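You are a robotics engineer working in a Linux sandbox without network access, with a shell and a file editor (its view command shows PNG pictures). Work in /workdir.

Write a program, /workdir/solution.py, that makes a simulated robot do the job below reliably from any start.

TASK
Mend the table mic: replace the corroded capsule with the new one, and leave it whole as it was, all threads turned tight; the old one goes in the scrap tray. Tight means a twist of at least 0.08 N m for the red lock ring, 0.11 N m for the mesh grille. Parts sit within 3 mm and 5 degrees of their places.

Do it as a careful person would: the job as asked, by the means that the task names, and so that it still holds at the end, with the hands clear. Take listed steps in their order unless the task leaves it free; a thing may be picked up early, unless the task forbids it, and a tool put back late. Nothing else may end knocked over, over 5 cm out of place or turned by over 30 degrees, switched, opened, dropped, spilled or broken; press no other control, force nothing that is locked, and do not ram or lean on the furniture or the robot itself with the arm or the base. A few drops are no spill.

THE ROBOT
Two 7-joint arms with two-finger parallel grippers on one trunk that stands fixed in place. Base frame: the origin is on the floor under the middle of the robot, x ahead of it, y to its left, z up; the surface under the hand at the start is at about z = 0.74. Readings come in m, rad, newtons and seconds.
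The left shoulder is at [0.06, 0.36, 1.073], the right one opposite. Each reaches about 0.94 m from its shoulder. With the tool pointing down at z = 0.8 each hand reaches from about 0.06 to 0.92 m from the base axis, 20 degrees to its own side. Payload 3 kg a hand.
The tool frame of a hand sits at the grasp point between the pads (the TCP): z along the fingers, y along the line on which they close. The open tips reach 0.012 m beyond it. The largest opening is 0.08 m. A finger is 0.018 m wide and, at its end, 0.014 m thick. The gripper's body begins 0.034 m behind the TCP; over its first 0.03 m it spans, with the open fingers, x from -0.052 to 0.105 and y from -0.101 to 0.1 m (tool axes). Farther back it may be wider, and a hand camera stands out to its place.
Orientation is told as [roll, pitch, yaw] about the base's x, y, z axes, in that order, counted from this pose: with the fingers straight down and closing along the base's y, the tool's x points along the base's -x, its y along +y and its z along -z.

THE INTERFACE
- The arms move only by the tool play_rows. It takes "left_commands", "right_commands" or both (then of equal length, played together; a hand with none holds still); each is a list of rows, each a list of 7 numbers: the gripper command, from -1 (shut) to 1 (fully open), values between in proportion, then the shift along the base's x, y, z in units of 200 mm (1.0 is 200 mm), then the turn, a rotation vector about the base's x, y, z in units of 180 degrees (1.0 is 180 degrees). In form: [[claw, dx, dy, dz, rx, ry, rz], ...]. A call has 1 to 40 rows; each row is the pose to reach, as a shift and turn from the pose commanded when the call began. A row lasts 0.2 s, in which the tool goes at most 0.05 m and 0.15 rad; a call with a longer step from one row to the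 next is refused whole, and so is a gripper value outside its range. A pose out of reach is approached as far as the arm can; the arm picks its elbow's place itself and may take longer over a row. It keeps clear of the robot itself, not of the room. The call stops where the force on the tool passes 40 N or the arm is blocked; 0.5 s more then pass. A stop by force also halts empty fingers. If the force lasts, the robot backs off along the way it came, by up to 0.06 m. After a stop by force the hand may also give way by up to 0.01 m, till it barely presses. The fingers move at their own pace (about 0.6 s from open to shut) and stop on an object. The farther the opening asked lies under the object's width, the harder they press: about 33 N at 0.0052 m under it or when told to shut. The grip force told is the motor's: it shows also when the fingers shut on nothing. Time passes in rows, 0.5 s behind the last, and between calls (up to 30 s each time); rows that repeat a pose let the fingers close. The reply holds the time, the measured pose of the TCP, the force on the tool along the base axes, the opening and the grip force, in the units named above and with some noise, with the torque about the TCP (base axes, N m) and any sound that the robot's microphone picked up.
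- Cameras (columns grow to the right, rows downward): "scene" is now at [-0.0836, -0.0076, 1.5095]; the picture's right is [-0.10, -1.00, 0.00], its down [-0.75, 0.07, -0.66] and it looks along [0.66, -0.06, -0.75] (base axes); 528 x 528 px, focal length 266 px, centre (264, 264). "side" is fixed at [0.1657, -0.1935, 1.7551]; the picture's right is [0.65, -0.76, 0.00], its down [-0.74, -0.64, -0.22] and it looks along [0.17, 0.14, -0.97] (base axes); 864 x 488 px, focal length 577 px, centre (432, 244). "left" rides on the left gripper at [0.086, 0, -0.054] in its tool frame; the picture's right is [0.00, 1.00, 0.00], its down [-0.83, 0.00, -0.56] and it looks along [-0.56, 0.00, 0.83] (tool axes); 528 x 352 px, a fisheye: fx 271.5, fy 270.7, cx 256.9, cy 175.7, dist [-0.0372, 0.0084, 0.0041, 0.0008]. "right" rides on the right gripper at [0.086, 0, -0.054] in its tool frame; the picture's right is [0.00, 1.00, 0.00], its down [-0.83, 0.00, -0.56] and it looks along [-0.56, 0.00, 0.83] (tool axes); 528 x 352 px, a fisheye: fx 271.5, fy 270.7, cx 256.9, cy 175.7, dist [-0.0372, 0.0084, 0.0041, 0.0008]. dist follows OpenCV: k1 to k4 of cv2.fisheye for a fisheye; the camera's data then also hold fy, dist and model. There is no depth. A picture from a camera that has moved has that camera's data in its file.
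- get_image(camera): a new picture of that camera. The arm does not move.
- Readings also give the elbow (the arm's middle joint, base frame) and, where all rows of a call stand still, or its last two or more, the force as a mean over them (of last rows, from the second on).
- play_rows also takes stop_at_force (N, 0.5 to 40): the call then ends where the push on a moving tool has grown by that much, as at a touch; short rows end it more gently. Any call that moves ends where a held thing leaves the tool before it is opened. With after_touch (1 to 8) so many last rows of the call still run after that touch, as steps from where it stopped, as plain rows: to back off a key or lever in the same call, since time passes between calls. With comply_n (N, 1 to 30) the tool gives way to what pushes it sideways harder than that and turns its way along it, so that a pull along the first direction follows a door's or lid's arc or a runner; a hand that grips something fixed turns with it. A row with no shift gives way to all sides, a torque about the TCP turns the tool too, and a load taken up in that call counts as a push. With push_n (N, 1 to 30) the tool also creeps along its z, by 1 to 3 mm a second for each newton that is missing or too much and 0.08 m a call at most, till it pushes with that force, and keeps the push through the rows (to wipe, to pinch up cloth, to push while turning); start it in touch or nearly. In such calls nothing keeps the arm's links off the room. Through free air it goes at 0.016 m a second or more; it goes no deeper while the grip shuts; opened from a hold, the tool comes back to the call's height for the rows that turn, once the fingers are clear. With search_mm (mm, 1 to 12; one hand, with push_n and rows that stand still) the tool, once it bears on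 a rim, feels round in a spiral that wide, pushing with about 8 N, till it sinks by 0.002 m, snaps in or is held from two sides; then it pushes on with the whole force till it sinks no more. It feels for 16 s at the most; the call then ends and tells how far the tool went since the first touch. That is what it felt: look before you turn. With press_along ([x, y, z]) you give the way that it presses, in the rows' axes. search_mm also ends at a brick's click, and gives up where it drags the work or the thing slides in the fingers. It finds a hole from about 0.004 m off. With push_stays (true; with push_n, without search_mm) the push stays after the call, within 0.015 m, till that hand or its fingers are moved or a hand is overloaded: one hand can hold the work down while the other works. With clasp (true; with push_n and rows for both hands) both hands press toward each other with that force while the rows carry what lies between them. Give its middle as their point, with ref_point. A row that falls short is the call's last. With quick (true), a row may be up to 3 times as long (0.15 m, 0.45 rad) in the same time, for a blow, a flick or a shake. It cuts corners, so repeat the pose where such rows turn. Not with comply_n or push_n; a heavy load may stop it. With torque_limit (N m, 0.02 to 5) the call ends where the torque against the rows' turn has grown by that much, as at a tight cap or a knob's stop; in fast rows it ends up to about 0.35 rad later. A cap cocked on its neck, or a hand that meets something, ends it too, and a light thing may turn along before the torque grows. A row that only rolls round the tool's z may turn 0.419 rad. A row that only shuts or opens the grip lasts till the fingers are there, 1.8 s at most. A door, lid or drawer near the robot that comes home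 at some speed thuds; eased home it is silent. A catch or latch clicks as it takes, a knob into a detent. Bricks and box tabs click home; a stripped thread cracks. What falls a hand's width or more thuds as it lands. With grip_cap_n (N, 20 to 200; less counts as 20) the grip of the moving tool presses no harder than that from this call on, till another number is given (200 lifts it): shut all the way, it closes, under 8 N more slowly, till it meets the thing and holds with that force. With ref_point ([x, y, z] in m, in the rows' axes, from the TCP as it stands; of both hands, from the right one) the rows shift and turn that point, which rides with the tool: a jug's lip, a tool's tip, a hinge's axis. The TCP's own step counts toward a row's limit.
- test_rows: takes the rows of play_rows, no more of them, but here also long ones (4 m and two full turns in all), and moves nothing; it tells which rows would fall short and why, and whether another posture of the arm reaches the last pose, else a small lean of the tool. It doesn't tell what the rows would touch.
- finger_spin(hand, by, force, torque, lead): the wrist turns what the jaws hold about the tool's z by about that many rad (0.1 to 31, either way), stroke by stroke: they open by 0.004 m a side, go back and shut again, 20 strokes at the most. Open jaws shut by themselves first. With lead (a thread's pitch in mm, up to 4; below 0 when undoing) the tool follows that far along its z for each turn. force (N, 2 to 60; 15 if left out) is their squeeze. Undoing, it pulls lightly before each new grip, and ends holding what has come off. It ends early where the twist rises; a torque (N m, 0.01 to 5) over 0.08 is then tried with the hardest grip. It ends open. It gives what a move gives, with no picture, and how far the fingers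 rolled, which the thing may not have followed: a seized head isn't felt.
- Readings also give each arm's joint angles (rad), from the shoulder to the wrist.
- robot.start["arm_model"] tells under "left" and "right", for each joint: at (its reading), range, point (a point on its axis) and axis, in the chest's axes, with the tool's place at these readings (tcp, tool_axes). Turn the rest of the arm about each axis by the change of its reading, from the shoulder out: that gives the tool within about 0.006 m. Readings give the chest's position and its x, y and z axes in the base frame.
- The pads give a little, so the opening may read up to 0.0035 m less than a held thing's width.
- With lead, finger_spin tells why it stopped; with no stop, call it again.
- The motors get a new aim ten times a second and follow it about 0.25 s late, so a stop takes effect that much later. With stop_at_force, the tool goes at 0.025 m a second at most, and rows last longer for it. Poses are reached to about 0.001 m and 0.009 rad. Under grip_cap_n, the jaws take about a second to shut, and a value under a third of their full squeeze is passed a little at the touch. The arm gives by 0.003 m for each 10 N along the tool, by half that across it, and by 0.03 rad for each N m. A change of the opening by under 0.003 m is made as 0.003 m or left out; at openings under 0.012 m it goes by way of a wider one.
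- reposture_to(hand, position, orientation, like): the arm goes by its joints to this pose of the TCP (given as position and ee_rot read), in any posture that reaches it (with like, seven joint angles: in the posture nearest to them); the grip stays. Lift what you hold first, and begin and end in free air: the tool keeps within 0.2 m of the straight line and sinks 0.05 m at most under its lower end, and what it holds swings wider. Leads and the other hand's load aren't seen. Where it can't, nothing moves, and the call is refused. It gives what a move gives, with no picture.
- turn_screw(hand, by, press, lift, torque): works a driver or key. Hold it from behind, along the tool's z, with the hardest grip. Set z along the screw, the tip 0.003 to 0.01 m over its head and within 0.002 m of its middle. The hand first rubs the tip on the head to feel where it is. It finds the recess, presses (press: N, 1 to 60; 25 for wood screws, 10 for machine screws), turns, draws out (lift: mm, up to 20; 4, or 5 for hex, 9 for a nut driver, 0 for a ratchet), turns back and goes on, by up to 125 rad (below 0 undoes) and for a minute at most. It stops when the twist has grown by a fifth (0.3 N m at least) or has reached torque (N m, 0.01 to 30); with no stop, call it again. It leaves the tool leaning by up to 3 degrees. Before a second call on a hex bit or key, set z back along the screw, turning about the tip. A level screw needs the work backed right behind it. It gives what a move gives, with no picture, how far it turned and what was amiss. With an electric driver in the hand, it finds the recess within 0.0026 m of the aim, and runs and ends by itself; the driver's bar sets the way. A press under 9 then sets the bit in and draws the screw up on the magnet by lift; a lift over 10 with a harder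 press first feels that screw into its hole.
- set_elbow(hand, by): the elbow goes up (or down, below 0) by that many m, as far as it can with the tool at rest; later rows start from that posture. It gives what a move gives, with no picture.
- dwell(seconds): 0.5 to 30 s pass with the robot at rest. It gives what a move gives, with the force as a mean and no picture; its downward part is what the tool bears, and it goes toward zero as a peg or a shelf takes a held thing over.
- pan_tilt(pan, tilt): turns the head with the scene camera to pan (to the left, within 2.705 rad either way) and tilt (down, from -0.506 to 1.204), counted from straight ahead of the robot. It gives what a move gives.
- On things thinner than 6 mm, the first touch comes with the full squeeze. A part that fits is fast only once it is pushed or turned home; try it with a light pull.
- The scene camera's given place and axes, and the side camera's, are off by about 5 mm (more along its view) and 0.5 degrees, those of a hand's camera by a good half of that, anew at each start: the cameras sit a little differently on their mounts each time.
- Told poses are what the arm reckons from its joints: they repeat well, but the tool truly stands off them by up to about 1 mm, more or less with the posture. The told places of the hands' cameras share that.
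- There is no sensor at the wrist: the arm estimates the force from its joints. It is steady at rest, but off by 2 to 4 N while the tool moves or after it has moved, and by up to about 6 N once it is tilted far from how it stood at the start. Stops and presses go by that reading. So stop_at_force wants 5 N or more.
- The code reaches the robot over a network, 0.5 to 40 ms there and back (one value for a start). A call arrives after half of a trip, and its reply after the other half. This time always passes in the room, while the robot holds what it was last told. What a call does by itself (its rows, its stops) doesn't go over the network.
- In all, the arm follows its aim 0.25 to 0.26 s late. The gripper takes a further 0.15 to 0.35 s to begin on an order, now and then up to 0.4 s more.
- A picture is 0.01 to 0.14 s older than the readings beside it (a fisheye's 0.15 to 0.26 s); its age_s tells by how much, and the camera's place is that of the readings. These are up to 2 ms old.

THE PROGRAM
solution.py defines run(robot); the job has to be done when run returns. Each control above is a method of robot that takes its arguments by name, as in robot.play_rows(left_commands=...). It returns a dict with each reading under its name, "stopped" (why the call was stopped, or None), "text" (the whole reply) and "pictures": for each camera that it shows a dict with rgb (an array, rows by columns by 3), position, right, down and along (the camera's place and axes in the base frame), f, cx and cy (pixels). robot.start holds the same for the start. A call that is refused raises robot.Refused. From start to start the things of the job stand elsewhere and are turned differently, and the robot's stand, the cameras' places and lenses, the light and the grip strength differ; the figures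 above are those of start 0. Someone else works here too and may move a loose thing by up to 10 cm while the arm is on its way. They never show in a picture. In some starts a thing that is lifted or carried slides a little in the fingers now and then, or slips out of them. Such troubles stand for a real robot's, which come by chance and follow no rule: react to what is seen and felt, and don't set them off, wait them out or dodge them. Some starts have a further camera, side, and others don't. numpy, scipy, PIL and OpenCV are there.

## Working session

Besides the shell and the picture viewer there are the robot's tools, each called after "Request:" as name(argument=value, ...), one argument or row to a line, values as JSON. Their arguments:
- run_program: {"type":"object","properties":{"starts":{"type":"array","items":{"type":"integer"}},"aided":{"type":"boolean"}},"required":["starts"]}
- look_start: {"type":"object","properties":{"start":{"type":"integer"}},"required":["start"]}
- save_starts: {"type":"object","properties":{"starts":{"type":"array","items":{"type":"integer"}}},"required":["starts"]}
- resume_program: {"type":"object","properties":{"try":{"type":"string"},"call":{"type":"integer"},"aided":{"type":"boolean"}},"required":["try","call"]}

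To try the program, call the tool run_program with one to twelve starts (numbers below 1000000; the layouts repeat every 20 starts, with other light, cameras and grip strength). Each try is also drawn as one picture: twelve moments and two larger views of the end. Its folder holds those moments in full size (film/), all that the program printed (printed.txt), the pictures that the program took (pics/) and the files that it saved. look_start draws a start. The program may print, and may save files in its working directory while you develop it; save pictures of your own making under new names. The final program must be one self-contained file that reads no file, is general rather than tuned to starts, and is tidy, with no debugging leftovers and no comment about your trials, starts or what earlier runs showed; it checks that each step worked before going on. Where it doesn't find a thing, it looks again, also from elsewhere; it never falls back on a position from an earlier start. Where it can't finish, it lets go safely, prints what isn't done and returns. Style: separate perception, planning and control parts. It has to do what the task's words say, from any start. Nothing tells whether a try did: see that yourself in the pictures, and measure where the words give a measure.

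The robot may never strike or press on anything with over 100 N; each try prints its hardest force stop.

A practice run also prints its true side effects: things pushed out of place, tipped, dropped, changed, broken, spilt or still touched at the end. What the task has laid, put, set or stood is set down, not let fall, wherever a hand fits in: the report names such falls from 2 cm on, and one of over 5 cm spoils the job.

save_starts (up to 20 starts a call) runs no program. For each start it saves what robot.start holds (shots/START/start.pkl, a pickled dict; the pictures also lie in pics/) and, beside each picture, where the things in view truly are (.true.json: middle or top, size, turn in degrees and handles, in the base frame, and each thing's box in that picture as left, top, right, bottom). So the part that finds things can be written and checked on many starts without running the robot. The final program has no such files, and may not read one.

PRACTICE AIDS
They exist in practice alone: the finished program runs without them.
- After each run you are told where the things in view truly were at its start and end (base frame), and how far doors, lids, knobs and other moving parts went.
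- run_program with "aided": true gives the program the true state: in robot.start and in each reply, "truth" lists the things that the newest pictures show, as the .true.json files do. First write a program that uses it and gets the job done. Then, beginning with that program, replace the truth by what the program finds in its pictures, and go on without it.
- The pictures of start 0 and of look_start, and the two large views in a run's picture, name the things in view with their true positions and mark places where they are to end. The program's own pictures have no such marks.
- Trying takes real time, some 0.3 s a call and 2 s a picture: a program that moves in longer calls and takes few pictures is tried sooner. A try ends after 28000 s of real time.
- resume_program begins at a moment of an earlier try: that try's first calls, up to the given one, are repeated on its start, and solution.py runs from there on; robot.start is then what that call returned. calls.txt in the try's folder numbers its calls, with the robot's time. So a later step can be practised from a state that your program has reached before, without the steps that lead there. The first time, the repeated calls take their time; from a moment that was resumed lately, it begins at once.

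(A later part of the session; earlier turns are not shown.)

Request:
run_program(
  starts=[4000,4001,4002,4003,4004,4005,4006,4007,4008,4009,4010,4011],
  aided=true,
)

```text
start 4000: the program ran to its end; ended at 734 s after 427 calls; force stops 0; side effects: none; picture: runs/049_start4000/film.png
truly, at the start (base frame, m): new capsule middle [0.346, -0.232, 0.76], turned 147.0 degrees; mesh grille middle [0.32, -0.145, 0.868], turned -90.0 degrees; scrap tray top [0.475, 0.185, 0.753], turned -90.0 degrees; blue project board middle [0.38, -0.025, 0.75], turned -90.0 degrees; scrap tray middle [0.475, 0.185, 0.76], turned -90.0 degrees; table mic middle [0.32, -0.145, 0.8], turned -90.0 degrees; microphone leaflet middle [0.675, -0.025, 0.873], turned -90.0 degrees
truly, at the end (base frame, m): new capsule middle [0.319, -0.141, 0.86], turned -57.0 degrees; mesh grille middle [0.319, -0.141, 0.868], turned -30.0 degrees; corroded capsule middle [0.47, 0.189, 0.771], turned -90.0 degrees; scrap tray top [0.475, 0.185, 0.753], turned -90.0 degrees; teal band t-shirt middle [0.627, 0.569, 0.776], its own corners (two of the hem, then the upper outer ends) [[0.623, 0.648, 0.745], [0.631, 0.576, 0.745], [0.529, 0.52, 0.745], [0.704, 0.624, 0.745]], the middle of its top edge [0.604, 0.485, 0.749], 21% lying open; shirt basket middle [0.618, 0.572, 0.785], turned 180.0 degrees; cooler cool button middle [0.648, -0.7, 0.76], slid to -0.0 (shut 0.0, open 0.001); cooler speed button middle [0.618, -0.731, 0.76], slid to -0.0 (shut 0.0, open 0.001); cooler swing button middle [0.677, -0.669, 0.76], slid to -0.0 (shut 0.0, open 0.001)
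truly, parts that move: cooler cool button slides from 0 (shut) to 1 (open) mm: -0 at the start, -0 to -0 on the way, -0 at the end; cooler speed button slides from 0 (shut) to 1 (open) mm: -0 at the start, -0 to -0 on the way, -0 at the end; cooler swing button slides from 0 (shut) to 1 (open) mm: -0 at the start, -0 to -0 on the way, -0 at the end
Setback: the new capsule had to be moved for a better grip
The ring is tight at 0.42 N m.
The grille is tight at 0.51 N m.
The mic is mended.

start 4001: the program ran to its end; ended at 731 s after 430 calls; force stops 0; side effects: none; picture: runs/049_start4001/film.png
truly, at the start (base frame, m): new capsule middle [0.601, -0.247, 0.751], turned -68.0 degrees; mesh grille middle [0.42, -0.045, 0.868], turned -90.0 degrees; scrap tray top [0.575, 0.285, 0.753], turned -90.0 degrees; scrap tray middle [0.575, 0.285, 0.76], turned -90.0 degrees; table mic middle [0.42, -0.045, 0.8], turned -90.0 degrees; microphone leaflet middle [0.775, 0.075, 0.873], turned -90.0 degrees; blue project board middle [0.48, 0.075, 0.75], turned -90.0 degrees
truly, at the end (base frame, m): new capsule middle [0.419, -0.043, 0.86], turned -33.0 degrees; mesh grille middle [0.419, -0.043, 0.868], turned 103.0 degrees; corroded capsule middle [0.572, 0.282, 0.771], turned -90.0 degrees; scrap tray top [0.575, 0.285, 0.753], turned -90.0 degrees; scrap tray middle [0.575, 0.285, 0.76], turned -90.0 degrees
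truly, parts that move: cooler swing button slides from 0 (shut) to 1 (open) mm: -0 at the start, -0 to -0 on the way, -0 at the end; cooler cool button slides from 0 (shut) to 1 (open) mm: -0 at the start, -0 to -0 on the way, -0 at the end; cooler speed button slides from 0 (shut) to 1 (open) mm: -0 at the start, -0 to -0 on the way, -0 at the end; seventh cooler louvre turns from 0 (shut) to 35 (open) degrees: 0 at the start, 0 to 0 on the way, 0 at the end; sixth cooler louvre turns from 0 (shut) to 35 (open) degrees: 0 at the start, 0 to 0 on the way, 0 at the end; cooler power button slides from 0 (shut) to 1 (open) mm: -0 at the start, -0 to -0 on the way, -0 at the end; fifth cooler louvre turns from 0 (shut) to 35 (open) degrees: 0 at the start, 0 to 0 on the way, 0 at the end; fourth cooler louvre turns from 0 (shut) to 35 (open) degrees: 0 at the start, 0 to 0 on the way, 0 at the end
Setback: the grille slipped out of the fingers
Setback: the new capsule slipped out of the fingers
The ring is tight at 0.38 N m.
The grille is tight at 0.40 N m.
The mic is mended.

start 4002: the program ran to its end; ended at 807 s after 446 calls; force stops 0; side effects: none; picture: runs/049_start4002/film.png
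truly, at the start (base frame, m): new capsule middle [0.414, -0.297, 0.76], turned 146.0 degrees; mesh grille middle [0.32, -0.145, 0.868], turned -90.0 degrees; scrap tray top [0.475, 0.185, 0.753], turned -90.0 degrees; microphone leaflet middle [0.675, -0.025, 0.873], turned -90.0 degrees; blue project board middle [0.38, -0.025, 0.75], turned -90.0 degrees; scrap tray middle [0.475, 0.185, 0.76], turned -90.0 degrees; table mic middle [0.32, -0.145, 0.8], turned -90.0 degrees
truly, at the end (base frame, m): new capsule middle [0.32, -0.143, 0.86], turned 51.0 degrees; mesh grille middle [0.32, -0.143, 0.868], turned 78.0 degrees; corroded capsule middle [0.47, 0.19, 0.771], turned -88.0 degrees; scrap tray top [0.475, 0.185, 0.753], turned -90.0 degrees; teal band t-shirt middle [0.628, 0.569, 0.776], its own corners (two of the hem, then the upper outer ends) [[0.623, 0.648, 0.745], [0.631, 0.576, 0.745], [0.529, 0.519, 0.745], [0.704, 0.623, 0.745]], the middle of its top edge [0.604, 0.485, 0.749], 21% lying open; shirt basket middle [0.618, 0.572, 0.785], turned 180.0 degrees; cooler cool button middle [0.648, -0.7, 0.76], slid to -0.0 (shut 0.0, open 0.001); cooler speed button middle [0.618, -0.732, 0.76], slid to -0.0 (shut 0.0, open 0.001); cooler swing button middle [0.677, -0.669, 0.76], slid to -0.0 (shut 0.0, open 0.001)
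truly, parts that move: cooler cool button slides from 0 (shut) to 1 (open) mm: -0 at the start, -0 to -0 on the way, -0 at the end; cooler speed button slides from 0 (shut) to 1 (open) mm: -0 at the start, -0 to -0 on the way, -0 at the end; cooler swing button slides from 0 (shut) to 1 (open) mm: -0 at the start, -0 to -0 on the way, -0 at the end; seventh cooler louvre turns from 0 (shut) to 35 (open) degrees: 0 at the start, 0 to 0 on the way, 0 at the end
Setback: the new capsule had to be moved for a better grip
The ring is tight at 0.41 N m.
Setback: the grille is no longer as it was
The grille is tight at 0.39 N m.
The mic is mended.

start 4003: the program ran to its end; ended at 631 s after 369 calls; force stops 0; side effects: none; picture: runs/049_start4003/film.png
truly, at the start (base frame, m): new capsule middle [0.433, -0.1, 0.76], turned -59.0 degrees; mesh grille middle [0.32, 0.005, 0.868], turned -90.0 degrees; scrap tray top [0.475, 0.335, 0.753], turned -90.0 degrees; microphone leaflet middle [0.675, 0.125, 0.873], turned -90.0 degrees; scrap tray middle [0.475, 0.335, 0.76], turned -90.0 degrees; blue project board middle [0.38, 0.125, 0.75], turned -90.0 degrees
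truly, at the end (base frame, m): new capsule middle [0.321, 0.003, 0.86], turned -56.0 degrees; mesh grille middle [0.321, 0.003, 0.868], turned -35.0 degrees; corroded capsule middle [0.479, 0.334, 0.771], turned -90.0 degrees; scrap tray top [0.475, 0.334, 0.753], turned -90.0 degrees; scrap tray middle [0.475, 0.334, 0.76], turned -90.0 degrees; cooler power button middle [0.589, -0.613, 0.76], slid to -0.0 (shut 0.0, open 0.001); cooler speed button middle [0.618, -0.582, 0.76], slid to -0.0 (shut 0.0, open 0.001); cooler cool button middle [0.648, -0.55, 0.76], slid to -0.0 (shut 0.0, open 0.001); cooler swing button middle [0.677, -0.519, 0.76], slid to -0.0 (shut 0.0, open 0.001); teal band t-shirt middle [0.628, 0.719, 0.776], its own corners (two of the hem, then the upper outer ends) [[0.623, 0.798, 0.745], [0.631, 0.726, 0.745], [0.529, 0.669, 0.745], [0.704, 0.773, 0.745]], the middle of its top edge [0.605, 0.635, 0.749], 21% lying open; shirt basket middle [0.618, 0.722, 0.785], turned 180.0 degrees
truly, parts that move: cooler cool button slides from 0 (shut) to 1 (open) mm: -0 at the start, -0 to -0 on the way, -0 at the end; cooler swing button slides from 0 (shut) to 1 (open) mm: -0 at the start, -0 to -0 on the way, -0 at the end; cooler power button slides from 0 (shut) to 1 (open) mm: -0 at the start, -0 to -0 on the way, -0 at the end; cooler speed button slides from 0 (shut) to 1 (open) mm: -0 at the start, -0 to -0 on the way, -0 at the end
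The ring is tight at 0.50 N m.
The grille is tight at 0.53 N m.
The mic is mended.

start 4004: the program ran to its end; ended at 774 s after 446 calls; force stops 0; side effects: none; picture: runs/049_start4004/film.png
truly, at the start (base frame, m): new capsule middle [0.605, -0.251, 0.76], turned -135.0 degrees; mesh grille middle [0.47, -0.145, 0.868], turned -90.0 degrees; scrap tray top [0.625, 0.185, 0.753], turned -90.0 degrees; table mic middle [0.47, -0.145, 0.8], turned -90.0 degrees; scrap tray middle [0.625, 0.185, 0.76], turned -90.0 degrees; microphone leaflet middle [0.825, -0.025, 0.873], turned -90.0 degrees; blue project board middle [0.53, -0.025, 0.75], turned -90.0 degrees
truly, at the end (base frame, m): new capsule middle [0.471, -0.147, 0.86], turned -77.0 degrees; mesh grille middle [0.471, -0.147, 0.868], turned 22.0 degrees; corroded capsule middle [0.628, 0.179, 0.771], turned -84.0 degrees; scrap tray top [0.625, 0.185, 0.753], turned -90.0 degrees
Setback: the grille slipped out of the fingers
Setback: the new capsule had to be moved for a better grip
The ring is tight at 0.45 N m.
The grille is tight at 0.36 N m.
The mic is mended.

start 4005: the program ran to its end; ended at 686 s after 398 calls; force stops 0; side effects: none; picture: runs/049_start4005/film.png
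truly, at the start (base frame, m): new capsule middle [0.483, -0.285, 0.76], turned 126.0 degrees; mesh grille middle [0.42, -0.145, 0.868], turned -90.0 degrees; scrap tray top [0.575, 0.185, 0.753], turned -90.0 degrees; microphone leaflet middle [0.775, -0.025, 0.873], turned -90.0 degrees; scrap tray middle [0.575, 0.185, 0.76], turned -90.0 degrees; table mic middle [0.42, -0.145, 0.8], turned -90.0 degrees
truly, at the end (base frame, m): new capsule middle [0.419, -0.144, 0.86], turned -53.0 degrees; mesh grille middle [0.419, -0.144, 0.868], turned -42.0 degrees; corroded capsule middle [0.567, 0.181, 0.771], turned -89.0 degrees; scrap tray top [0.575, 0.185, 0.753], turned -90.0 degrees; teal band t-shirt middle [0.727, 0.569, 0.776], its own corners (two of the hem, then the upper outer ends) [[0.723, 0.648, 0.745], [0.731, 0.576, 0.745], [0.629, 0.52, 0.745], [0.804, 0.624, 0.745]], the middle of its top edge [0.704, 0.485, 0.749], 21% lying open; shirt basket middle [0.718, 0.572, 0.785], turned 180.0 degrees
The ring is tight at 0.35 N m.
Setback: the grille is no longer as it was
The grille is tight at 0.46 N m.
The mic is mended.

start 4006: the program ran to its end; ended at 692 s after 404 calls; force stops 0; side effects: none; picture: runs/049_start4006/film.png
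truly, at the start (base frame, m): new capsule middle [0.658, -0.285, 0.76], turned -43.0 degrees; mesh grille middle [0.52, -0.195, 0.868], turned -90.0 degrees; scrap tray top [0.675, 0.135, 0.753], turned -90.0 degrees; table mic middle [0.52, -0.195, 0.8], turned -90.0 degrees; blue project board middle [0.58, -0.075, 0.75], turned -90.0 degrees
truly, at the end (base frame, m): new capsule middle [0.522, -0.195, 0.86], turned -65.0 degrees; mesh grille middle [0.522, -0.195, 0.868], turned -38.0 degrees; corroded capsule middle [0.673, 0.133, 0.771], turned -86.0 degrees; scrap tray top [0.675, 0.135, 0.753], turned -90.0 degrees
Setback: the new capsule had to be moved for a better grip
The ring is tight at 0.50 N m.
The grille is tight at 0.38 N m.
The mic is mended.

start 4007: the program ran to its end; ended at 656 s after 389 calls; force stops 0; side effects: none; picture: runs/049_start4007/film.png
truly, at the start (base frame, m): new capsule middle [0.465, -0.277, 0.76], turned 168.0 degrees; mesh grille middle [0.32, -0.195, 0.868], turned -90.0 degrees; scrap tray top [0.475, 0.135, 0.753], turned -90.0 degrees; microphone leaflet middle [0.675, -0.075, 0.873], turned -90.0 degrees; table mic middle [0.32, -0.195, 0.8], turned -90.0 degrees; scrap tray middle [0.475, 0.135, 0.76], turned -90.0 degrees; blue project board middle [0.38, -0.075, 0.75], turned -90.0 degrees
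truly, at the end (base frame, m): new capsule middle [0.32, -0.19, 0.86], turned 28.0 degrees; mesh grille middle [0.32, -0.19, 0.868], turned -57.0 degrees; corroded capsule middle [0.476, 0.133, 0.771], turned -77.0 degrees; scrap tray top [0.475, 0.135, 0.753], turned -90.0 degrees; teal band t-shirt middle [0.627, 0.519, 0.776], its own corners (two of the hem, then the upper outer ends) [[0.623, 0.598, 0.745], [0.631, 0.526, 0.745], [0.529, 0.47, 0.745], [0.704, 0.574, 0.745]], the middle of its top edge [0.604, 0.435, 0.749], 21% lying open; shirt basket middle [0.618, 0.522, 0.785], turned 180.0 degrees
The ring is tight at 0.39 N m.
The grille is tight at 0.36 N m.
The mic is mended.

start 4008: the program ran to its end; ended at 765 s after 430 calls; force stops 0; side effects: none; picture: runs/049_start4008/film.png
truly, at the start (base frame, m): new capsule middle [0.465, -0.192, 0.76], turned 116.0 degrees; mesh grille middle [0.32, -0.095, 0.868], turned -90.0 degrees; scrap tray top [0.475, 0.235, 0.753], turned -90.0 degrees; microphone leaflet middle [0.675, 0.025, 0.873], turned -90.0 degrees; blue project board middle [0.38, 0.025, 0.75], turned -90.0 degrees; scrap tray middle [0.475, 0.235, 0.76], turned -90.0 degrees; table mic middle [0.32, -0.095, 0.8], turned -90.0 degrees
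truly, at the end (base frame, m): new capsule middle [0.32, -0.097, 0.86], turned -34.0 degrees; mesh grille middle [0.32, -0.097, 0.868], turned -27.0 degrees; corroded capsule middle [0.479, 0.234, 0.771], turned -88.0 degrees; scrap tray top [0.475, 0.235, 0.753], turned -90.0 degrees; teal band t-shirt middle [0.627, 0.619, 0.776], its own corners (two of the hem, then the upper outer ends) [[0.623, 0.698, 0.745], [0.631, 0.626, 0.745], [0.529, 0.57, 0.745], [0.704, 0.674, 0.745]], the middle of its top edge [0.604, 0.535, 0.749], 21% lying open; shirt basket middle [0.618, 0.622, 0.785], turned 180.0 degrees; cooler speed button middle [0.618, -0.681, 0.76], slid to -0.0 (shut 0.0, open 0.001); cooler power button middle [0.589, -0.713, 0.76], slid to -0.0 (shut 0.0, open 0.001); cooler cool button middle [0.648, -0.65, 0.76], slid to -0.0 (shut 0.0, open 0.001); cooler swing button middle [0.677, -0.619, 0.76], slid to -0.0 (shut 0.0, open 0.001); scrap tray middle [0.475, 0.235, 0.76], turned -90.0 degrees
truly, parts that move: cooler speed button slides from 0 (shut) to 1 (open) mm: -0 at the start, -0 to -0 on the way, -0 at the end; cooler power button slides from 0 (shut) to 1 (open) mm: -0 at the start, -0 to -0 on the way, -0 at the end; cooler cool button slides from 0 (shut) to 1 (open) mm: -0 at the start, -0 to -0 on the way, -0 at the end; cooler swing button slides from 0 (shut) to 1 (open) mm: -0 at the start, -0 to -0 on the way, -0 at the end
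Setback: the new capsule had to be moved for a better grip
The ring is tight at 0.33 N m.
The grille is tight at 0.46 N m.
The mic is mended.

start 4009: the program ran to its end; ended at 713 s after 418 calls; force stops 0; side effects: none; picture: runs/049_start4009/film.png
truly, at the start (base frame, m): new capsule middle [0.618, -0.199, 0.76], turned -32.0 degrees; mesh grille middle [0.47, -0.045, 0.868], turned -90.0 degrees; scrap tray top [0.625, 0.285, 0.753], turned -90.0 degrees; scrap tray middle [0.625, 0.285, 0.76], turned -90.0 degrees; microphone leaflet middle [0.825, 0.075, 0.873], turned -90.0 degrees; table mic middle [0.47, -0.045, 0.8], turned -90.0 degrees; blue project board middle [0.53, 0.075, 0.75], turned -90.0 degrees
truly, at the end (base frame, m): new capsule middle [0.471, -0.047, 0.86], turned -55.0 degrees; mesh grille middle [0.471, -0.047, 0.868], turned -44.0 degrees; corroded capsule middle [0.628, 0.286, 0.771], turned -89.0 degrees; scrap tray top [0.625, 0.284, 0.753], turned -90.0 degrees
truly, parts that move: seventh cooler louvre turns from 0 (shut) to 35 (open) degrees: 0 at the start, 0 to 0 on the way, 0 at the end; sixth cooler louvre turns from 0 (shut) to 35 (open) degrees: 0 at the start, 0 to 0 on the way, 0 at the end
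Setback: the new capsule had to be moved for a better grip
The ring is tight at 0.43 N m.
The grille is tight at 0.54 N m.
The mic is mended.

start 4010: the program ran to its end; ended at 680 s after 400 calls; force stops 0; side effects: none; picture: runs/049_start4010/film.png
truly, at the start (base frame, m): new capsule middle [0.479, -0.105, 0.76], turned -49.0 degrees; mesh grille middle [0.37, 0.005, 0.868], turned -90.0 degrees; scrap tray top [0.525, 0.335, 0.753], turned -90.0 degrees; scrap tray middle [0.525, 0.335, 0.76], turned -90.0 degrees; microphone leaflet middle [0.725, 0.125, 0.873], turned -90.0 degrees; blue project board middle [0.43, 0.125, 0.75], turned -90.0 degrees; table mic middle [0.37, 0.005, 0.8], turned -90.0 degrees
truly, at the end (base frame, m): new capsule middle [0.37, 0.005, 0.86], turned -41.0 degrees; mesh grille middle [0.37, 0.005, 0.868], turned -40.0 degrees; corroded capsule middle [0.529, 0.333, 0.771], turned -89.0 degrees; scrap tray top [0.525, 0.335, 0.753], turned -90.0 degrees; scrap tray middle [0.525, 0.335, 0.76], turned -90.0 degrees; cooler power button middle [0.639, -0.613, 0.76], slid to -0.0 (shut 0.0, open 0.001); cooler speed button middle [0.668, -0.582, 0.76], slid to -0.0 (shut 0.0, open 0.001); cooler cool button middle [0.698, -0.55, 0.76], slid to -0.0 (shut 0.0, open 0.001)
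truly, parts that move: cooler cool button slides from 0 (shut) to 1 (open) mm: -0 at the start, -0 to -0 on the way, -0 at the end; cooler power button slides from 0 (shut) to 1 (open) mm: -0 at the start, -0 to -0 on the way, -0 at the end; cooler speed button slides from 0 (shut) to 1 (open) mm: -0 at the start, -0 to -0 on the way, -0 at the end
Setback: the left hand fell short of a pose
The ring is tight at 0.44 N m.
The grille is tight at 0.37 N m.
The mic is mended.

start 4011: the program ran to its end; ended at 748 s after 427 calls; force stops 0; side effects: none; picture: runs/049_start4011/film.png
truly, at the start (base frame, m): new capsule middle [0.632, -0.15, 0.76], turned 146.0 degrees; mesh grille middle [0.47, 0.005, 0.868], turned -90.0 degrees; scrap tray top [0.625, 0.335, 0.753], turned -90.0 degrees; scrap tray middle [0.625, 0.335, 0.76], turned -90.0 degrees; microphone leaflet middle [0.825, 0.125, 0.873], turned -90.0 degrees; blue project board middle [0.53, 0.125, 0.75], turned -90.0 degrees; table mic middle [0.47, 0.005, 0.8], turned -90.0 degrees
truly, at the end (base frame, m): new capsule middle [0.469, 0.009, 0.86], turned -44.0 degrees; mesh grille middle [0.469, 0.009, 0.868], turned -49.0 degrees; corroded capsule middle [0.622, 0.338, 0.771], turned -89.0 degrees; scrap tray top [0.625, 0.335, 0.753], turned -90.0 degrees; scrap tray middle [0.625, 0.335, 0.76], turned -90.0 degrees
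truly, parts that move: cooler swing button slides from 0 (shut) to 1 (open) mm: -0 at the start, -0 to -0 on the way, -0 at the end; cooler cool button slides from 0 (shut) to 1 (open) mm: -0 at the start, -0 to -0 on the way, -0 at the end; seventh cooler louvre turns from 0 (shut) to 35 (open) degrees: 0 at the start, 0 to 0 on the way, 0 at the end; sixth cooler louvre turns from 0 (shut) to 35 (open) degrees: 0 at the start, 0 to 0 on the way, 0 at the end
Setback: the new capsule had to be moved for a better grip
The ring is tight at 0.40 N m.
The grille is tight at 0.54 N m.
The mic is mended.
```

```bash
cd /workdir; grep -n -B9 -A6 "fell short of a pose" runs/049_start4010/log.txt | grep -E "#|=====|!!!" | cut -c1-330; grep -l "fell short of a pose" runs/04*/log.txt
```

```text
152-#107 184.5 l 1 [0.3694, 0.0039, 0.9247] [122.3, -0.4, 0.1] F [2.07, 1.72, -0.17] Tz 0.11 w 0.0467 g 0.0   cpu 3.8
153-#108 185.7 l 3 [0.3696, 0.0045, 0.8938] [122.3, 0.1, 0.0] F [1.8, 0.6, -0.5] Tz 0.22 w 0.0467 g 0.2   
154-#109 187.6 l 7 [0.3688, 0.0046, 0.8588] [122.3, 0.2, 0.0] F [0.4, 0.5, -0.3] Tz 0.1 w 0.0467 g 0.0 {'stop_at_force': 7.0}  
155-#110 189.2 l 1 [0.3697, 0.0053, 0.8588] [122.3, 0.1, -0.1] F [1.8, 2.39, 0.24] Tz 0.05 w 0.0317 g 25.1   
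156-#111 190.7 l 5 [0.3697, 0.0052, 0.8589] [137.1, 0.1, -0.1] F [0.6, 1.2, 0.1] Tz 0.14 w 0.0318 g 24.8   
157-#112 192.3 l 5 [0.3696, 0.005, 0.8589] [152.1, 0.0, 0.0] F [0.2, 1.4, 1.1] Tz 0.16 w 0.0318 g 25.1   
158-#113 196.2 l 17 [0.3699, 0.0058, 0.8598] [45.4, -0.1, -0.1] F [2.8, -1.5, -5.2] Tz 0.03 w 0.0318 g 25.0  ['left hand out of reach, approached as far as the arm can: row 17 (row 17: joint 1, 7 at its end (1 is at the shoulder); short by 0.001 m and 0.087 rad'] 
159:!!!!! the left hand fell short of a pose
160-#114 197.7 l 1 [0.3701, 0.0056, 0.8596] [45.5, -0.1, 0.0] F [0.15, 0.7, -1.06] Tz 0.12 w 0.0467 g 0.0   
161-#116 199.1 l 4 [0.3701, 0.0064, 0.9152] [45.0, 0.2, 0.2] F [0.8, -2.3, -1.1] Tz 0.12 w 0.0467 g 0.0   
162-#118 203.3 l 18 [0.4191, 0.5084, 1.0938] [-0.2, 0.1, -0.1] F [0.22, -0.12, -0.68] Tz -0.04 w 0.0467 g 0.0   
163-#119 204.4 l 1 [0.4191, 0.5083, 1.0938] [-0.2, 0.1, -0.1] F [0.31, -0.49, -0.83] Tz -0.05 w 0.0798 g 0.0   
164-===== take_off ['ring']
165-#120 207.4 l 0 [0.4203, 0.5103, 1.0931] [0.1, 0.0, 0.1] F [0.0, -1.1, -0.9] Tz 0.19 w 0.0798 g 0.0 {'hand': 'left', 'position': [0.420244, 0.510076, 1.0929], 'orientation': [0.0, 0.0, 0.0], 'like': [-0.4, -0.5, 0.0, 2.5, 0.0, 1.15, -0.4]}  
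runs/041_start1015/log.txt
runs/048_start3010/log.txt
runs/049_start4010/log.txt
```

Request:
run_program(
  starts=[4012,4013,4014,4015,4016,4017,4018,4019,4020,4021,4022,4023],
  aided=true,
)

```text
start 4012: the program ran to its end; ended at 691 s after 387 calls; force stops 0; side effects: none; picture: runs/050_start4012/film.png
truly, at the start (base frame, m): new capsule middle [0.555, -0.191, 0.76], turned 144.0 degrees; mesh grille middle [0.47, -0.045, 0.868], turned -90.0 degrees; scrap tray top [0.625, 0.285, 0.753], turned -90.0 degrees; scrap tray middle [0.625, 0.285, 0.76], turned -90.0 degrees; blue project board middle [0.53, 0.075, 0.75], turned -90.0 degrees; microphone leaflet middle [0.825, 0.075, 0.873], turned -90.0 degrees; table mic middle [0.47, -0.045, 0.8], turned -90.0 degrees
truly, at the end (base frame, m): new capsule middle [0.471, -0.046, 0.86], turned -38.0 degrees; mesh grille middle [0.471, -0.046, 0.868], turned -44.0 degrees; corroded capsule middle [0.626, 0.284, 0.771], turned -90.0 degrees; scrap tray top [0.625, 0.285, 0.753], turned -90.0 degrees
The ring is tight at 0.39 N m.
The grille is tight at 0.61 N m.
The mic is mended.

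start 4013: the program ran to its end; ended at 683 s after 397 calls; force stops 1, the hardest at 40 N; side effects: none; picture: runs/050_start4013/film.png
truly, at the start (base frame, m): new capsule middle [0.454, -0.144, 0.76], turned -109.0 degrees; mesh grille middle [0.32, 0.005, 0.868], turned -90.0 degrees; scrap tray top [0.475, 0.335, 0.753], turned -90.0 degrees; microphone leaflet middle [0.675, 0.125, 0.873], turned -90.0 degrees; scrap tray middle [0.475, 0.335, 0.76], turned -90.0 degrees; blue project board middle [0.38, 0.125, 0.75], turned -90.0 degrees; table mic middle [0.32, 0.005, 0.8], turned -90.0 degrees
truly, at the end (base frame, m): new capsule middle [0.318, 0.006, 0.86], turned 53.0 degrees; mesh grille middle [0.318, 0.006, 0.868], turned -35.0 degrees; corroded capsule middle [0.47, 0.336, 0.771], turned -90.0 degrees; scrap tray top [0.475, 0.335, 0.753], turned -90.0 degrees; scrap tray middle [0.475, 0.335, 0.76], turned -90.0 degrees; cooler power button middle [0.589, -0.613, 0.76], slid to -0.0 (shut 0.0, open 0.001); cooler speed button middle [0.618, -0.582, 0.76], slid to -0.0 (shut 0.0, open 0.001); cooler cool button middle [0.648, -0.55, 0.76], slid to -0.0 (shut 0.0, open 0.001); cooler swing button middle [0.677, -0.519, 0.76], slid to -0.0 (shut 0.0, open 0.001); teal band t-shirt middle [0.628, 0.719, 0.776], its own corners (two of the hem, then the upper outer ends) [[0.623, 0.798, 0.745], [0.631, 0.726, 0.745], [0.529, 0.669, 0.745], [0.704, 0.773, 0.745]], the middle of its top edge [0.605, 0.635, 0.749], 21% lying open; shirt basket middle [0.618, 0.722, 0.785], turned 180.0 degrees
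truly, parts that move: cooler power button slides from 0 (shut) to 1 (open) mm: -0 at the start, -0 to -0 on the way, -0 at the end; cooler speed button slides from 0 (shut) to 1 (open) mm: -0 at the start, -0 to -0 on the way, -0 at the end; cooler cool button slides from 0 (shut) to 1 (open) mm: -0 at the start, -0 to -0 on the way, -0 at the end; cooler swing button slides from 0 (shut) to 1 (open) mm: -0 at the start, -0 to -0 on the way, -0 at the end; seventh cooler louvre turns from 0 (shut) to 35 (open) degrees: 0 at the start, 0 to 0 on the way, 0 at the end; sixth cooler louvre turns from 0 (shut) to 35 (open) degrees: 0 at the start, 0 to 0 on the way, 0 at the end
The ring is tight at 0.49 N m.
The grille is tight at 0.48 N m.
The mic is mended.

start 4014: the program ran to its end; ended at 706 s after 395 calls; force stops 0; side effects: none; picture: runs/050_start4014/film.png
truly, at the start (base frame, m): new capsule middle [0.495, -0.368, 0.751], turned -154.0 degrees; mesh grille middle [0.32, -0.145, 0.868], turned -90.0 degrees; scrap tray top [0.475, 0.185, 0.753], turned -90.0 degrees; microphone leaflet middle [0.675, -0.025, 0.873], turned -90.0 degrees; scrap tray middle [0.475, 0.185, 0.76], turned -90.0 degrees; blue project board middle [0.38, -0.025, 0.75], turned -90.0 degrees; table mic middle [0.32, -0.145, 0.8], turned -90.0 degrees; cooler swing button middle [0.677, -0.669, 0.76], slid to -0.0 (shut 0.0, open 0.001); cooler cool button middle [0.648, -0.7, 0.76], slid to -0.0 (shut 0.0, open 0.001)
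truly, at the end (base frame, m): new capsule middle [0.32, -0.144, 0.86], turned -35.0 degrees; mesh grille middle [0.32, -0.144, 0.868], turned -25.0 degrees; corroded capsule middle [0.476, 0.185, 0.771], turned -90.0 degrees; scrap tray top [0.475, 0.185, 0.753], turned -90.0 degrees; teal band t-shirt middle [0.627, 0.569, 0.776], its own corners (two of the hem, then the upper outer ends) [[0.623, 0.648, 0.745], [0.631, 0.576, 0.745], [0.529, 0.52, 0.745], [0.704, 0.624, 0.745]], the middle of its top edge [0.604, 0.485, 0.749], 21% lying open; shirt basket middle [0.618, 0.572, 0.785], turned 180.0 degrees; cooler cool button middle [0.648, -0.7, 0.76], slid to -0.0 (shut 0.0, open 0.001); cooler speed button middle [0.618, -0.731, 0.76], slid to -0.0 (shut 0.0, open 0.001); cooler swing button middle [0.677, -0.669, 0.76], slid to -0.0 (shut 0.0, open 0.001)
truly, parts that move: cooler swing button slides from 0 (shut) to 1 (open) mm: -0 at the start, -0 to -0 on the way, -0 at the end; cooler cool button slides from 0 (shut) to 1 (open) mm: -0 at the start, -0 to -0 on the way, -0 at the end; cooler speed button slides from 0 (shut) to 1 (open) mm: -0 at the start, -0 to -0 on the way, -0 at the end; seventh cooler louvre turns from 0 (shut) to 35 (open) degrees: 0 at the start, 0 to 0 on the way, 0 at the end; cooler power button slides from 0 (shut) to 1 (open) mm: -0 at the start, -0 to -0 on the way, -0 at the end; sixth cooler louvre turns from 0 (shut) to 35 (open) degrees: 0 at the start, 0 to 0 on the way, 0 at the end; fifth cooler louvre turns from 0 (shut) to 35 (open) degrees: 0 at the start, 0 to 0 on the way, 0 at the end; fourth cooler louvre turns from 0 (shut) to 35 (open) degrees: 0 at the start, 0 to 0 on the way, 0 at the end
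The ring is tight at 0.50 N m.
The grille is tight at 0.43 N m.
The mic is mended.

start 4015: the program ran to its end; ended at 707 s after 420 calls; force stops 0; side effects: none; picture: runs/050_start4015/film.png
truly, at the start (base frame, m): new capsule middle [0.482, -0.12, 0.76], turned 161.0 degrees; mesh grille middle [0.32, -0.045, 0.868], turned -90.0 degrees; scrap tray top [0.475, 0.285, 0.753], turned -90.0 degrees; microphone leaflet middle [0.675, 0.075, 0.873], turned -90.0 degrees; scrap tray middle [0.475, 0.285, 0.76], turned -90.0 degrees; blue project board middle [0.38, 0.075, 0.75], turned -90.0 degrees
truly, at the end (base frame, m): new capsule middle [0.318, -0.043, 0.86], turned -54.0 degrees; mesh grille middle [0.318, -0.043, 0.868], turned 0.0 degrees; corroded capsule middle [0.469, 0.283, 0.771], turned -77.0 degrees; scrap tray top [0.475, 0.285, 0.753], turned -90.0 degrees; cooler power button middle [0.589, -0.663, 0.76], slid to -0.0 (shut 0.0, open 0.001); cooler speed button middle [0.618, -0.632, 0.76], slid to -0.0 (shut 0.0, open 0.001); scrap tray middle [0.475, 0.285, 0.76], turned -90.0 degrees; teal band t-shirt middle [0.628, 0.669, 0.776], its own corners (two of the hem, then the upper outer ends) [[0.623, 0.748, 0.745], [0.631, 0.676, 0.745], [0.529, 0.619, 0.745], [0.704, 0.723, 0.745]], the middle of its top edge [0.605, 0.585, 0.749], 21% lying open; cooler cool button middle [0.648, -0.6, 0.76], slid to -0.0 (shut 0.0, open 0.001); shirt basket middle [0.618, 0.672, 0.785], turned 180.0 degrees; cooler swing button middle [0.677, -0.569, 0.76], slid to -0.0 (shut 0.0, open 0.001)
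truly, parts that move: cooler power button slides from 0 (shut) to 1 (open) mm: -0 at the start, -0 to -0 on the way, -0 at the end; cooler speed button slides from 0 (shut) to 1 (open) mm: -0 at the start, -0 to -0 on the way, -0 at the end; cooler cool button slides from 0 (shut) to 1 (open) mm: -0 at the start, -0 to -0 on the way, -0 at the end; cooler swing button slides from 0 (shut) to 1 (open) mm: -0 at the start, -0 to -0 on the way, -0 at the end
The ring is tight at 0.35 N m.
Setback: the foam is no longer as it was
The grille is tight at 0.40 N m.
The mic is mended.

start 4016: the program ran to its end; ended at 824 s after 461 calls; force stops 0; side effects: none; picture: runs/050_start4016/film.png
truly, at the start (base frame, m): new capsule middle [0.476, -0.202, 0.76], turned 177.0 degrees; mesh grille middle [0.37, -0.095, 0.868], turned -90.0 degrees; scrap tray top [0.525, 0.235, 0.753], turned -90.0 degrees; table mic middle [0.37, -0.095, 0.8], turned -90.0 degrees; microphone leaflet middle [0.725, 0.025, 0.873], turned -90.0 degrees; scrap tray middle [0.525, 0.235, 0.76], turned -90.0 degrees; blue project board middle [0.43, 0.025, 0.75], turned -90.0 degrees
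truly, at the end (base frame, m): new capsule middle [0.37, -0.091, 0.86], turned 112.0 degrees; mesh grille middle [0.37, -0.091, 0.868], turned -33.0 degrees; corroded capsule middle [0.529, 0.234, 0.771], turned -82.0 degrees; scrap tray top [0.525, 0.235, 0.753], turned -90.0 degrees; teal band t-shirt middle [0.677, 0.619, 0.776], its own corners (two of the hem, then the upper outer ends) [[0.673, 0.698, 0.745], [0.681, 0.626, 0.745], [0.579, 0.57, 0.745], [0.754, 0.674, 0.745]], the middle of its top edge [0.654, 0.535, 0.749], 21% lying open; shirt basket middle [0.668, 0.622, 0.785], turned 180.0 degrees; cooler power button middle [0.639, -0.713, 0.76], slid to -0.0 (shut 0.0, open 0.001); cooler speed button middle [0.668, -0.681, 0.76], slid to -0.0 (shut 0.0, open 0.001); scrap tray middle [0.525, 0.235, 0.76], turned -90.0 degrees
truly, parts that move: cooler power button slides from 0 (shut) to 1 (open) mm: -0 at the start, -0 to -0 on the way, -0 at the end; cooler speed button slides from 0 (shut) to 1 (open) mm: -0 at the start, -0 to -0 on the way, -0 at the end
Setback: the new capsule slipped out of the fingers
Setback: the new capsule had to be moved for a better grip
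The ring is tight at 0.30 N m.
The grille is tight at 0.42 N m.
The mic is mended.

start 4017: the program ran to its end; ended at 870 s after 556 calls; force stops 0; side effects: none; picture: runs/050_start4017/film.png
truly, at the start (base frame, m): new capsule middle [0.534, -0.183, 0.76], turned -90.0 degrees; mesh grille middle [0.37, -0.095, 0.868], turned -90.0 degrees; scrap tray top [0.525, 0.235, 0.753], turned -90.0 degrees; microphone leaflet middle [0.725, 0.025, 0.873], turned -90.0 degrees; scrap tray middle [0.525, 0.235, 0.76], turned -90.0 degrees; blue project board middle [0.43, 0.025, 0.75], turned -90.0 degrees; cooler swing button middle [0.727, -0.619, 0.76], slid to -0.0 (shut 0.0, open 0.001); table mic middle [0.37, -0.095, 0.8], turned -90.0 degrees; cooler cool button middle [0.698, -0.65, 0.76], slid to -0.0 (shut 0.0, open 0.001)
truly, at the end (base frame, m): new capsule middle [0.37, -0.095, 0.86], turned 32.0 degrees; mesh grille middle [0.37, -0.095, 0.868], turned 42.0 degrees; corroded capsule middle [0.527, 0.228, 0.771], turned -89.0 degrees; scrap tray top [0.525, 0.235, 0.753], turned -90.0 degrees; teal band t-shirt middle [0.677, 0.619, 0.776], its own corners (two of the hem, then the upper outer ends) [[0.673, 0.698, 0.745], [0.681, 0.626, 0.745], [0.579, 0.57, 0.745], [0.754, 0.674, 0.745]], the middle of its top edge [0.654, 0.535, 0.749], 21% lying open; shirt basket middle [0.668, 0.622, 0.785], turned 180.0 degrees; scrap tray middle [0.525, 0.235, 0.76], turned -90.0 degrees; cooler power button middle [0.639, -0.713, 0.76], slid to -0.0 (shut 0.0, open 0.001); cooler speed button middle [0.668, -0.681, 0.76], slid to -0.0 (shut 0.0, open 0.001)
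truly, parts that move: cooler swing button slides from 0 (shut) to 1 (open) mm: -0 at the start, -0 to -0 on the way, -0 at the end; cooler cool button slides from 0 (shut) to 1 (open) mm: -0 at the start, -0 to -0 on the way, -0 at the end; cooler power button slides from 0 (shut) to 1 (open) mm: -0 at the start, -0 to -0 on the way, -0 at the end; cooler speed button slides from 0 (shut) to 1 (open) mm: -0 at the start, -0 to -0 on the way, -0 at the end
Setback: the board is not to be seen
Setback: the board is not to be seen
Setback: the board is not to be seen
Setback: the board is not to be seen
Setback: the board is not to be seen
Setback: the grille slipped out of the fingers
Setback: the new capsule had to be moved for a better grip
The ring is tight at 0.39 N m.
The grille is tight at 0.52 N m.
The mic is mended.

start 4018: the program ran to its end; ended at 784 s after 451 calls; force stops 0; side effects: none; picture: runs/050_start4018/film.png
truly, at the start (base frame, m): new capsule middle [0.413, -0.186, 0.76], turned -12.0 degrees; mesh grille middle [0.32, -0.045, 0.868], turned -90.0 degrees; scrap tray top [0.475, 0.285, 0.753], turned -90.0 degrees; scrap tray middle [0.475, 0.285, 0.76], turned -90.0 degrees; microphone leaflet middle [0.675, 0.075, 0.873], turned -90.0 degrees; blue project board middle [0.38, 0.075, 0.75], turned -90.0 degrees; cooler swing button middle [0.677, -0.569, 0.76], slid to -0.0 (shut 0.0, open 0.001); table mic middle [0.32, -0.045, 0.8], turned -90.0 degrees; cooler cool button middle [0.648, -0.6, 0.76], slid to -0.0 (shut 0.0, open 0.001)
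truly, at the end (base frame, m): new capsule middle [0.32, -0.044, 0.86], turned -32.0 degrees; mesh grille middle [0.32, -0.044, 0.868], turned 176.0 degrees; corroded capsule middle [0.475, 0.287, 0.771], turned -90.0 degrees; scrap tray top [0.475, 0.285, 0.753], turned -90.0 degrees; cooler power button middle [0.589, -0.663, 0.76], slid to -0.0 (shut 0.0, open 0.001); cooler speed button middle [0.618, -0.632, 0.76], slid to -0.0 (shut 0.0, open 0.001); teal band t-shirt middle [0.628, 0.669, 0.776], its own corners (two of the hem, then the upper outer ends) [[0.623, 0.748, 0.745], [0.631, 0.676, 0.745], [0.529, 0.619, 0.745], [0.704, 0.723, 0.745]], the middle of its top edge [0.605, 0.585, 0.749], 21% lying open; scrap tray middle [0.475, 0.285, 0.76], turned -90.0 degrees; cooler cool button middle [0.648, -0.6, 0.76], slid to -0.0 (shut 0.0, open 0.001); shirt basket middle [0.618, 0.672, 0.785], turned 180.0 degrees; cooler swing button middle [0.677, -0.569, 0.76], slid to -0.0 (shut 0.0, open 0.001)
truly, parts that move: cooler swing button slides from 0 (shut) to 1 (open) mm: -0 at the start, -0 to -0 on the way, -0 at the end; cooler cool button slides from 0 (shut) to 1 (open) mm: -0 at the start, -0 to -0 on the way, -0 at the end; cooler power button slides from 0 (shut) to 1 (open) mm: -0 at the start, -0 to -0 on the way, -0 at the end; cooler speed button slides from 0 (shut) to 1 (open) mm: -0 at the start, -0 to -0 on the way, -0 at the end; seventh cooler louvre turns from 0 (shut) to 35 (open) degrees: 0 at the start, 0 to 0 on the way, 0 at the end
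The ring is tight at 0.57 N m.
Setback: the grille slipped out of the fingers
The grille is tight at 0.37 N m.
The mic is mended.

start 4019: the program ran to its end; ended at 691 s after 410 calls; force stops 0; side effects: none; picture: runs/050_start4019/film.png
truly, at the start (base frame, m): new capsule middle [0.483, -0.136, 0.76], turned -142.0 degrees; mesh grille middle [0.37, 0.005, 0.868], turned -90.0 degrees; scrap tray top [0.525, 0.335, 0.753], turned -90.0 degrees; scrap tray middle [0.525, 0.335, 0.76], turned -90.0 degrees; microphone leaflet middle [0.725, 0.125, 0.873], turned -90.0 degrees; blue project board middle [0.43, 0.125, 0.75], turned -90.0 degrees
truly, at the end (base frame, m): new capsule middle [0.37, 0.007, 0.86], turned 32.0 degrees; mesh grille middle [0.37, 0.007, 0.868], turned -40.0 degrees; corroded capsule middle [0.525, 0.336, 0.771], turned -90.0 degrees; scrap tray top [0.525, 0.335, 0.753], turned -90.0 degrees; scrap tray middle [0.525, 0.335, 0.76], turned -90.0 degrees; cooler power button middle [0.639, -0.613, 0.76], slid to -0.0 (shut 0.0, open 0.001); cooler speed button middle [0.668, -0.582, 0.76], slid to -0.0 (shut 0.0, open 0.001); cooler cool button middle [0.698, -0.55, 0.76], slid to -0.0 (shut 0.0, open 0.001)
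truly, parts that move: cooler speed button slides from 0 (shut) to 1 (open) mm: -0 at the start, -0 to -0 on the way, -0 at the end; cooler cool button slides from 0 (shut) to 1 (open) mm: -0 at the start, -0 to -0 on the way, -0 at the end; cooler power button slides from 0 (shut) to 1 (open) mm: -0 at the start, -0 to -0 on the way, -0 at the end; seventh cooler louvre turns from 0 (shut) to 35 (open) degrees: 0 at the start, 0 to 0 on the way, 0 at the end
Setback: the ring is no longer as it was
The ring is tight at 0.34 N m.
The grille is tight at 0.48 N m.
The mic is mended.

start 4020: the program ran to its end; ended at 1021 s after 692 calls; force stops 0; side effects: none; picture: runs/050_start4020/film.png
truly, at the start (base frame, m): new capsule middle [0.346, -0.232, 0.76], turned 147.0 degrees; mesh grille middle [0.32, -0.145, 0.868], turned -90.0 degrees; scrap tray top [0.475, 0.185, 0.753], turned -90.0 degrees; microphone leaflet middle [0.675, -0.025, 0.873], turned -90.0 degrees; scrap tray middle [0.475, 0.185, 0.76], turned -90.0 degrees; blue project board middle [0.38, -0.025, 0.75], turned -90.0 degrees; table mic middle [0.32, -0.145, 0.8], turned -90.0 degrees
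truly, at the end (base frame, m): new capsule middle [0.317, -0.139, 0.86], turned -74.0 degrees; mesh grille middle [0.317, -0.139, 0.868], turned -28.0 degrees; corroded capsule middle [0.47, 0.189, 0.771], turned -80.0 degrees; scrap tray top [0.475, 0.185, 0.753], turned -90.0 degrees; teal band t-shirt middle [0.627, 0.569, 0.776], its own corners (two of the hem, then the upper outer ends) [[0.623, 0.648, 0.745], [0.631, 0.576, 0.745], [0.529, 0.52, 0.745], [0.704, 0.624, 0.745]], the middle of its top edge [0.604, 0.485, 0.749], 21% lying open; shirt basket middle [0.618, 0.572, 0.785], turned 180.0 degrees; cooler cool button middle [0.648, -0.7, 0.76], slid to -0.0 (shut 0.0, open 0.001); cooler speed button middle [0.618, -0.731, 0.76], slid to -0.0 (shut 0.0, open 0.001); cooler swing button middle [0.677, -0.669, 0.76], slid to -0.0 (shut 0.0, open 0.001)
truly, parts that move: cooler cool button slides from 0 (shut) to 1 (open) mm: -0 at the start, -0 to -0 on the way, -0 at the end; cooler speed button slides from 0 (shut) to 1 (open) mm: -0 at the start, -0 to -0 on the way, -0 at the end; cooler swing button slides from 0 (shut) to 1 (open) mm: -0 at the start, -0 to -0 on the way, -0 at the end; cooler power button slides from 0 (shut) to 1 (open) mm: -0 at the start, -0 to -0 on the way, -0 at the end
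Setback: the new capsule had to be moved for a better grip
The ring is tight at 0.48 N m.
The grille is tight at 0.41 N m.
The mic is mended.

start 4021: the program ran to its end; ended at 757 s after 442 calls; force stops 1, the hardest at 40 N; side effects: none; picture: runs/050_start4021/film.png
truly, at the start (base frame, m): new capsule middle [0.601, -0.247, 0.751], turned -68.0 degrees; mesh grille middle [0.42, -0.045, 0.868], turned -90.0 degrees; scrap tray top [0.575, 0.285, 0.753], turned -90.0 degrees; scrap tray middle [0.575, 0.285, 0.76], turned -90.0 degrees; table mic middle [0.42, -0.045, 0.8], turned -90.0 degrees; blue project board middle [0.48, 0.075, 0.75], turned -90.0 degrees; microphone leaflet middle [0.775, 0.075, 0.873], turned -90.0 degrees
truly, at the end (base frame, m): new capsule middle [0.422, -0.045, 0.86], turned -58.0 degrees; mesh grille middle [0.422, -0.046, 0.868], turned -46.0 degrees; corroded capsule middle [0.576, 0.276, 0.771], turned -90.0 degrees; scrap tray top [0.575, 0.285, 0.753], turned -90.0 degrees; scrap tray middle [0.575, 0.285, 0.76], turned -90.0 degrees
truly, parts that move: cooler swing button slides from 0 (shut) to 1 (open) mm: -0 at the start, -0 to -0 on the way, -0 at the end; cooler cool button slides from 0 (shut) to 1 (open) mm: -0 at the start, -0 to -0 on the way, -0 at the end; cooler speed button slides from 0 (shut) to 1 (open) mm: -0 at the start, -0 to -0 on the way, -0 at the end; seventh cooler louvre turns from 0 (shut) to 35 (open) degrees: 0 at the start, 0 to 0 on the way, 0 at the end; sixth cooler louvre turns from 0 (shut) to 35 (open) degrees: 0 at the start, 0 to 0 on the way, 0 at the end; cooler power button slides from 0 (shut) to 1 (open) mm: -0 at the start, -0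 to -0 on the way, -0 at the end; fifth cooler louvre turns from 0 (shut) to 35 (open) degrees: 0 at the start, 0 to 0 on the way, 0 at the end
Setback: the new capsule had to be moved for a better grip
The ring is tight at 0.34 N m.
The grille is tight at 0.35 N m.
The mic is mended.

start 4022: the program ran to its end; ended at 774 s after 456 calls; force stops 0; side effects: none; picture: runs/050_start4022/film.png
truly, at the start (base frame, m): new capsule middle [0.414, -0.297, 0.76], turned 146.0 degrees; mesh grille middle [0.32, -0.145, 0.868], turned -90.0 degrees; scrap tray top [0.475, 0.185, 0.753], turned -90.0 degrees; blue project board middle [0.38, -0.025, 0.75], turned -90.0 degrees; scrap tray middle [0.475, 0.185, 0.76], turned -90.0 degrees; table mic middle [0.32, -0.145, 0.8], turned -90.0 degrees; microphone leaflet middle [0.675, -0.025, 0.873], turned -90.0 degrees; cooler swing button middle [0.677, -0.669, 0.76], slid to -0.0 (shut 0.0, open 0.001); cooler cool button middle [0.648, -0.7, 0.76], slid to -0.0 (shut 0.0, open 0.001); cooler speed button middle [0.618, -0.731, 0.76], slid to -0.0 (shut 0.0, open 0.001)
truly, at the end (base frame, m): new capsule middle [0.322, -0.141, 0.86], turned 62.0 degrees; mesh grille middle [0.322, -0.141, 0.868], turned -30.0 degrees; corroded capsule middle [0.474, 0.188, 0.771], turned -80.0 degrees; scrap tray top [0.475, 0.185, 0.753], turned -90.0 degrees; teal band t-shirt middle [0.627, 0.569, 0.776], its own corners (two of the hem, then the upper outer ends) [[0.623, 0.648, 0.745], [0.631, 0.576, 0.745], [0.529, 0.52, 0.745], [0.704, 0.624, 0.745]], the middle of its top edge [0.604, 0.485, 0.749], 21% lying open; shirt basket middle [0.618, 0.572, 0.785], turned 180.0 degrees;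 cooler cool button middle [0.648, -0.7, 0.76], slid to -0.0 (shut 0.0, open 0.001); cooler speed button middle [0.618, -0.731, 0.76], slid to -0.0 (shut 0.0, open 0.001)
truly, parts that move: cooler swing button slides from 0 (shut) to 1 (open) mm: -0 at the start, -0 to -0 on the way, -0 at the end; cooler cool button slides from 0 (shut) to 1 (open) mm: -0 at the start, -0 to -0 on the way, -0 at the end; cooler speed button slides from 0 (shut) to 1 (open) mm: -0 at the start, -0 to -0 on the way, -0 at the end; seventh cooler louvre turns from 0 (shut) to 35 (open) degrees: 0 at the start, 0 to 0 on the way, 0 at the end
Setback: the foam slipped out of the fingers
Setback: the new capsule had to be moved for a better grip
The ring is tight at 0.52 N m.
The grille is tight at 0.56 N m.
The mic is mended.

start 4023: the program ran to its end; ended at 695 s after 403 calls; force stops 0; side effects: none; picture: runs/050_start4023/film.png
truly, at the start (base frame, m): new capsule middle [0.433, -0.1, 0.76], turned -59.0 degrees; mesh grille middle [0.32, 0.005, 0.868], turned -90.0 degrees; scrap tray top [0.475, 0.335, 0.753], turned -90.0 degrees; microphone leaflet middle [0.675, 0.125, 0.873], turned -90.0 degrees; scrap tray middle [0.475, 0.335, 0.76], turned -90.0 degrees
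truly, at the end (base frame, m): new capsule middle [0.319, 0.007, 0.86], turned -59.0 degrees; mesh grille middle [0.319, 0.007, 0.868], turned -35.0 degrees; corroded capsule middle [0.475, 0.334, 0.771], turned -89.0 degrees; scrap tray top [0.475, 0.335, 0.753], turned -90.0 degrees; scrap tray middle [0.475, 0.335, 0.76], turned -90.0 degrees; cooler power button middle [0.589, -0.613, 0.76], slid to -0.0 (shut 0.0, open 0.001); cooler speed button middle [0.618, -0.582, 0.76], slid to -0.0 (shut 0.0, open 0.001); cooler cool button middle [0.648, -0.55, 0.76], slid to -0.0 (shut 0.0, open 0.001); cooler swing button middle [0.677, -0.519, 0.76], slid to -0.0 (shut 0.0, open 0.001); teal band t-shirt middle [0.628, 0.719, 0.776], its own corners (two of the hem, then the upper outer ends) [[0.623, 0.798, 0.745], [0.631, 0.726, 0.745], [0.529, 0.669, 0.745], [0.704, 0.773, 0.745]], the middle of its top edge [0.605, 0.635, 0.749], 21% lying open; shirt basket middle [0.618, 0.722, 0.785], turned 180.0 degrees
truly, parts that move: cooler power button slides from 0 (shut) to 1 (open) mm: -0 at the start, -0 to -0 on the way, -0 at the end; cooler speed button slides from 0 (shut) to 1 (open) mm: -0 at the start, -0 to -0 on the way, -0 at the end; cooler cool button slides from 0 (shut) to 1 (open) mm: -0 at the start, -0 to -0 on the way, -0 at the end; cooler swing button slides from 0 (shut) to 1 (open) mm: -0 at the start, -0 to -0 on the way, -0 at the end
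The ring is tight at 0.32 N m.
The grille is tight at 0.59 N m.
The mic is mended.
```

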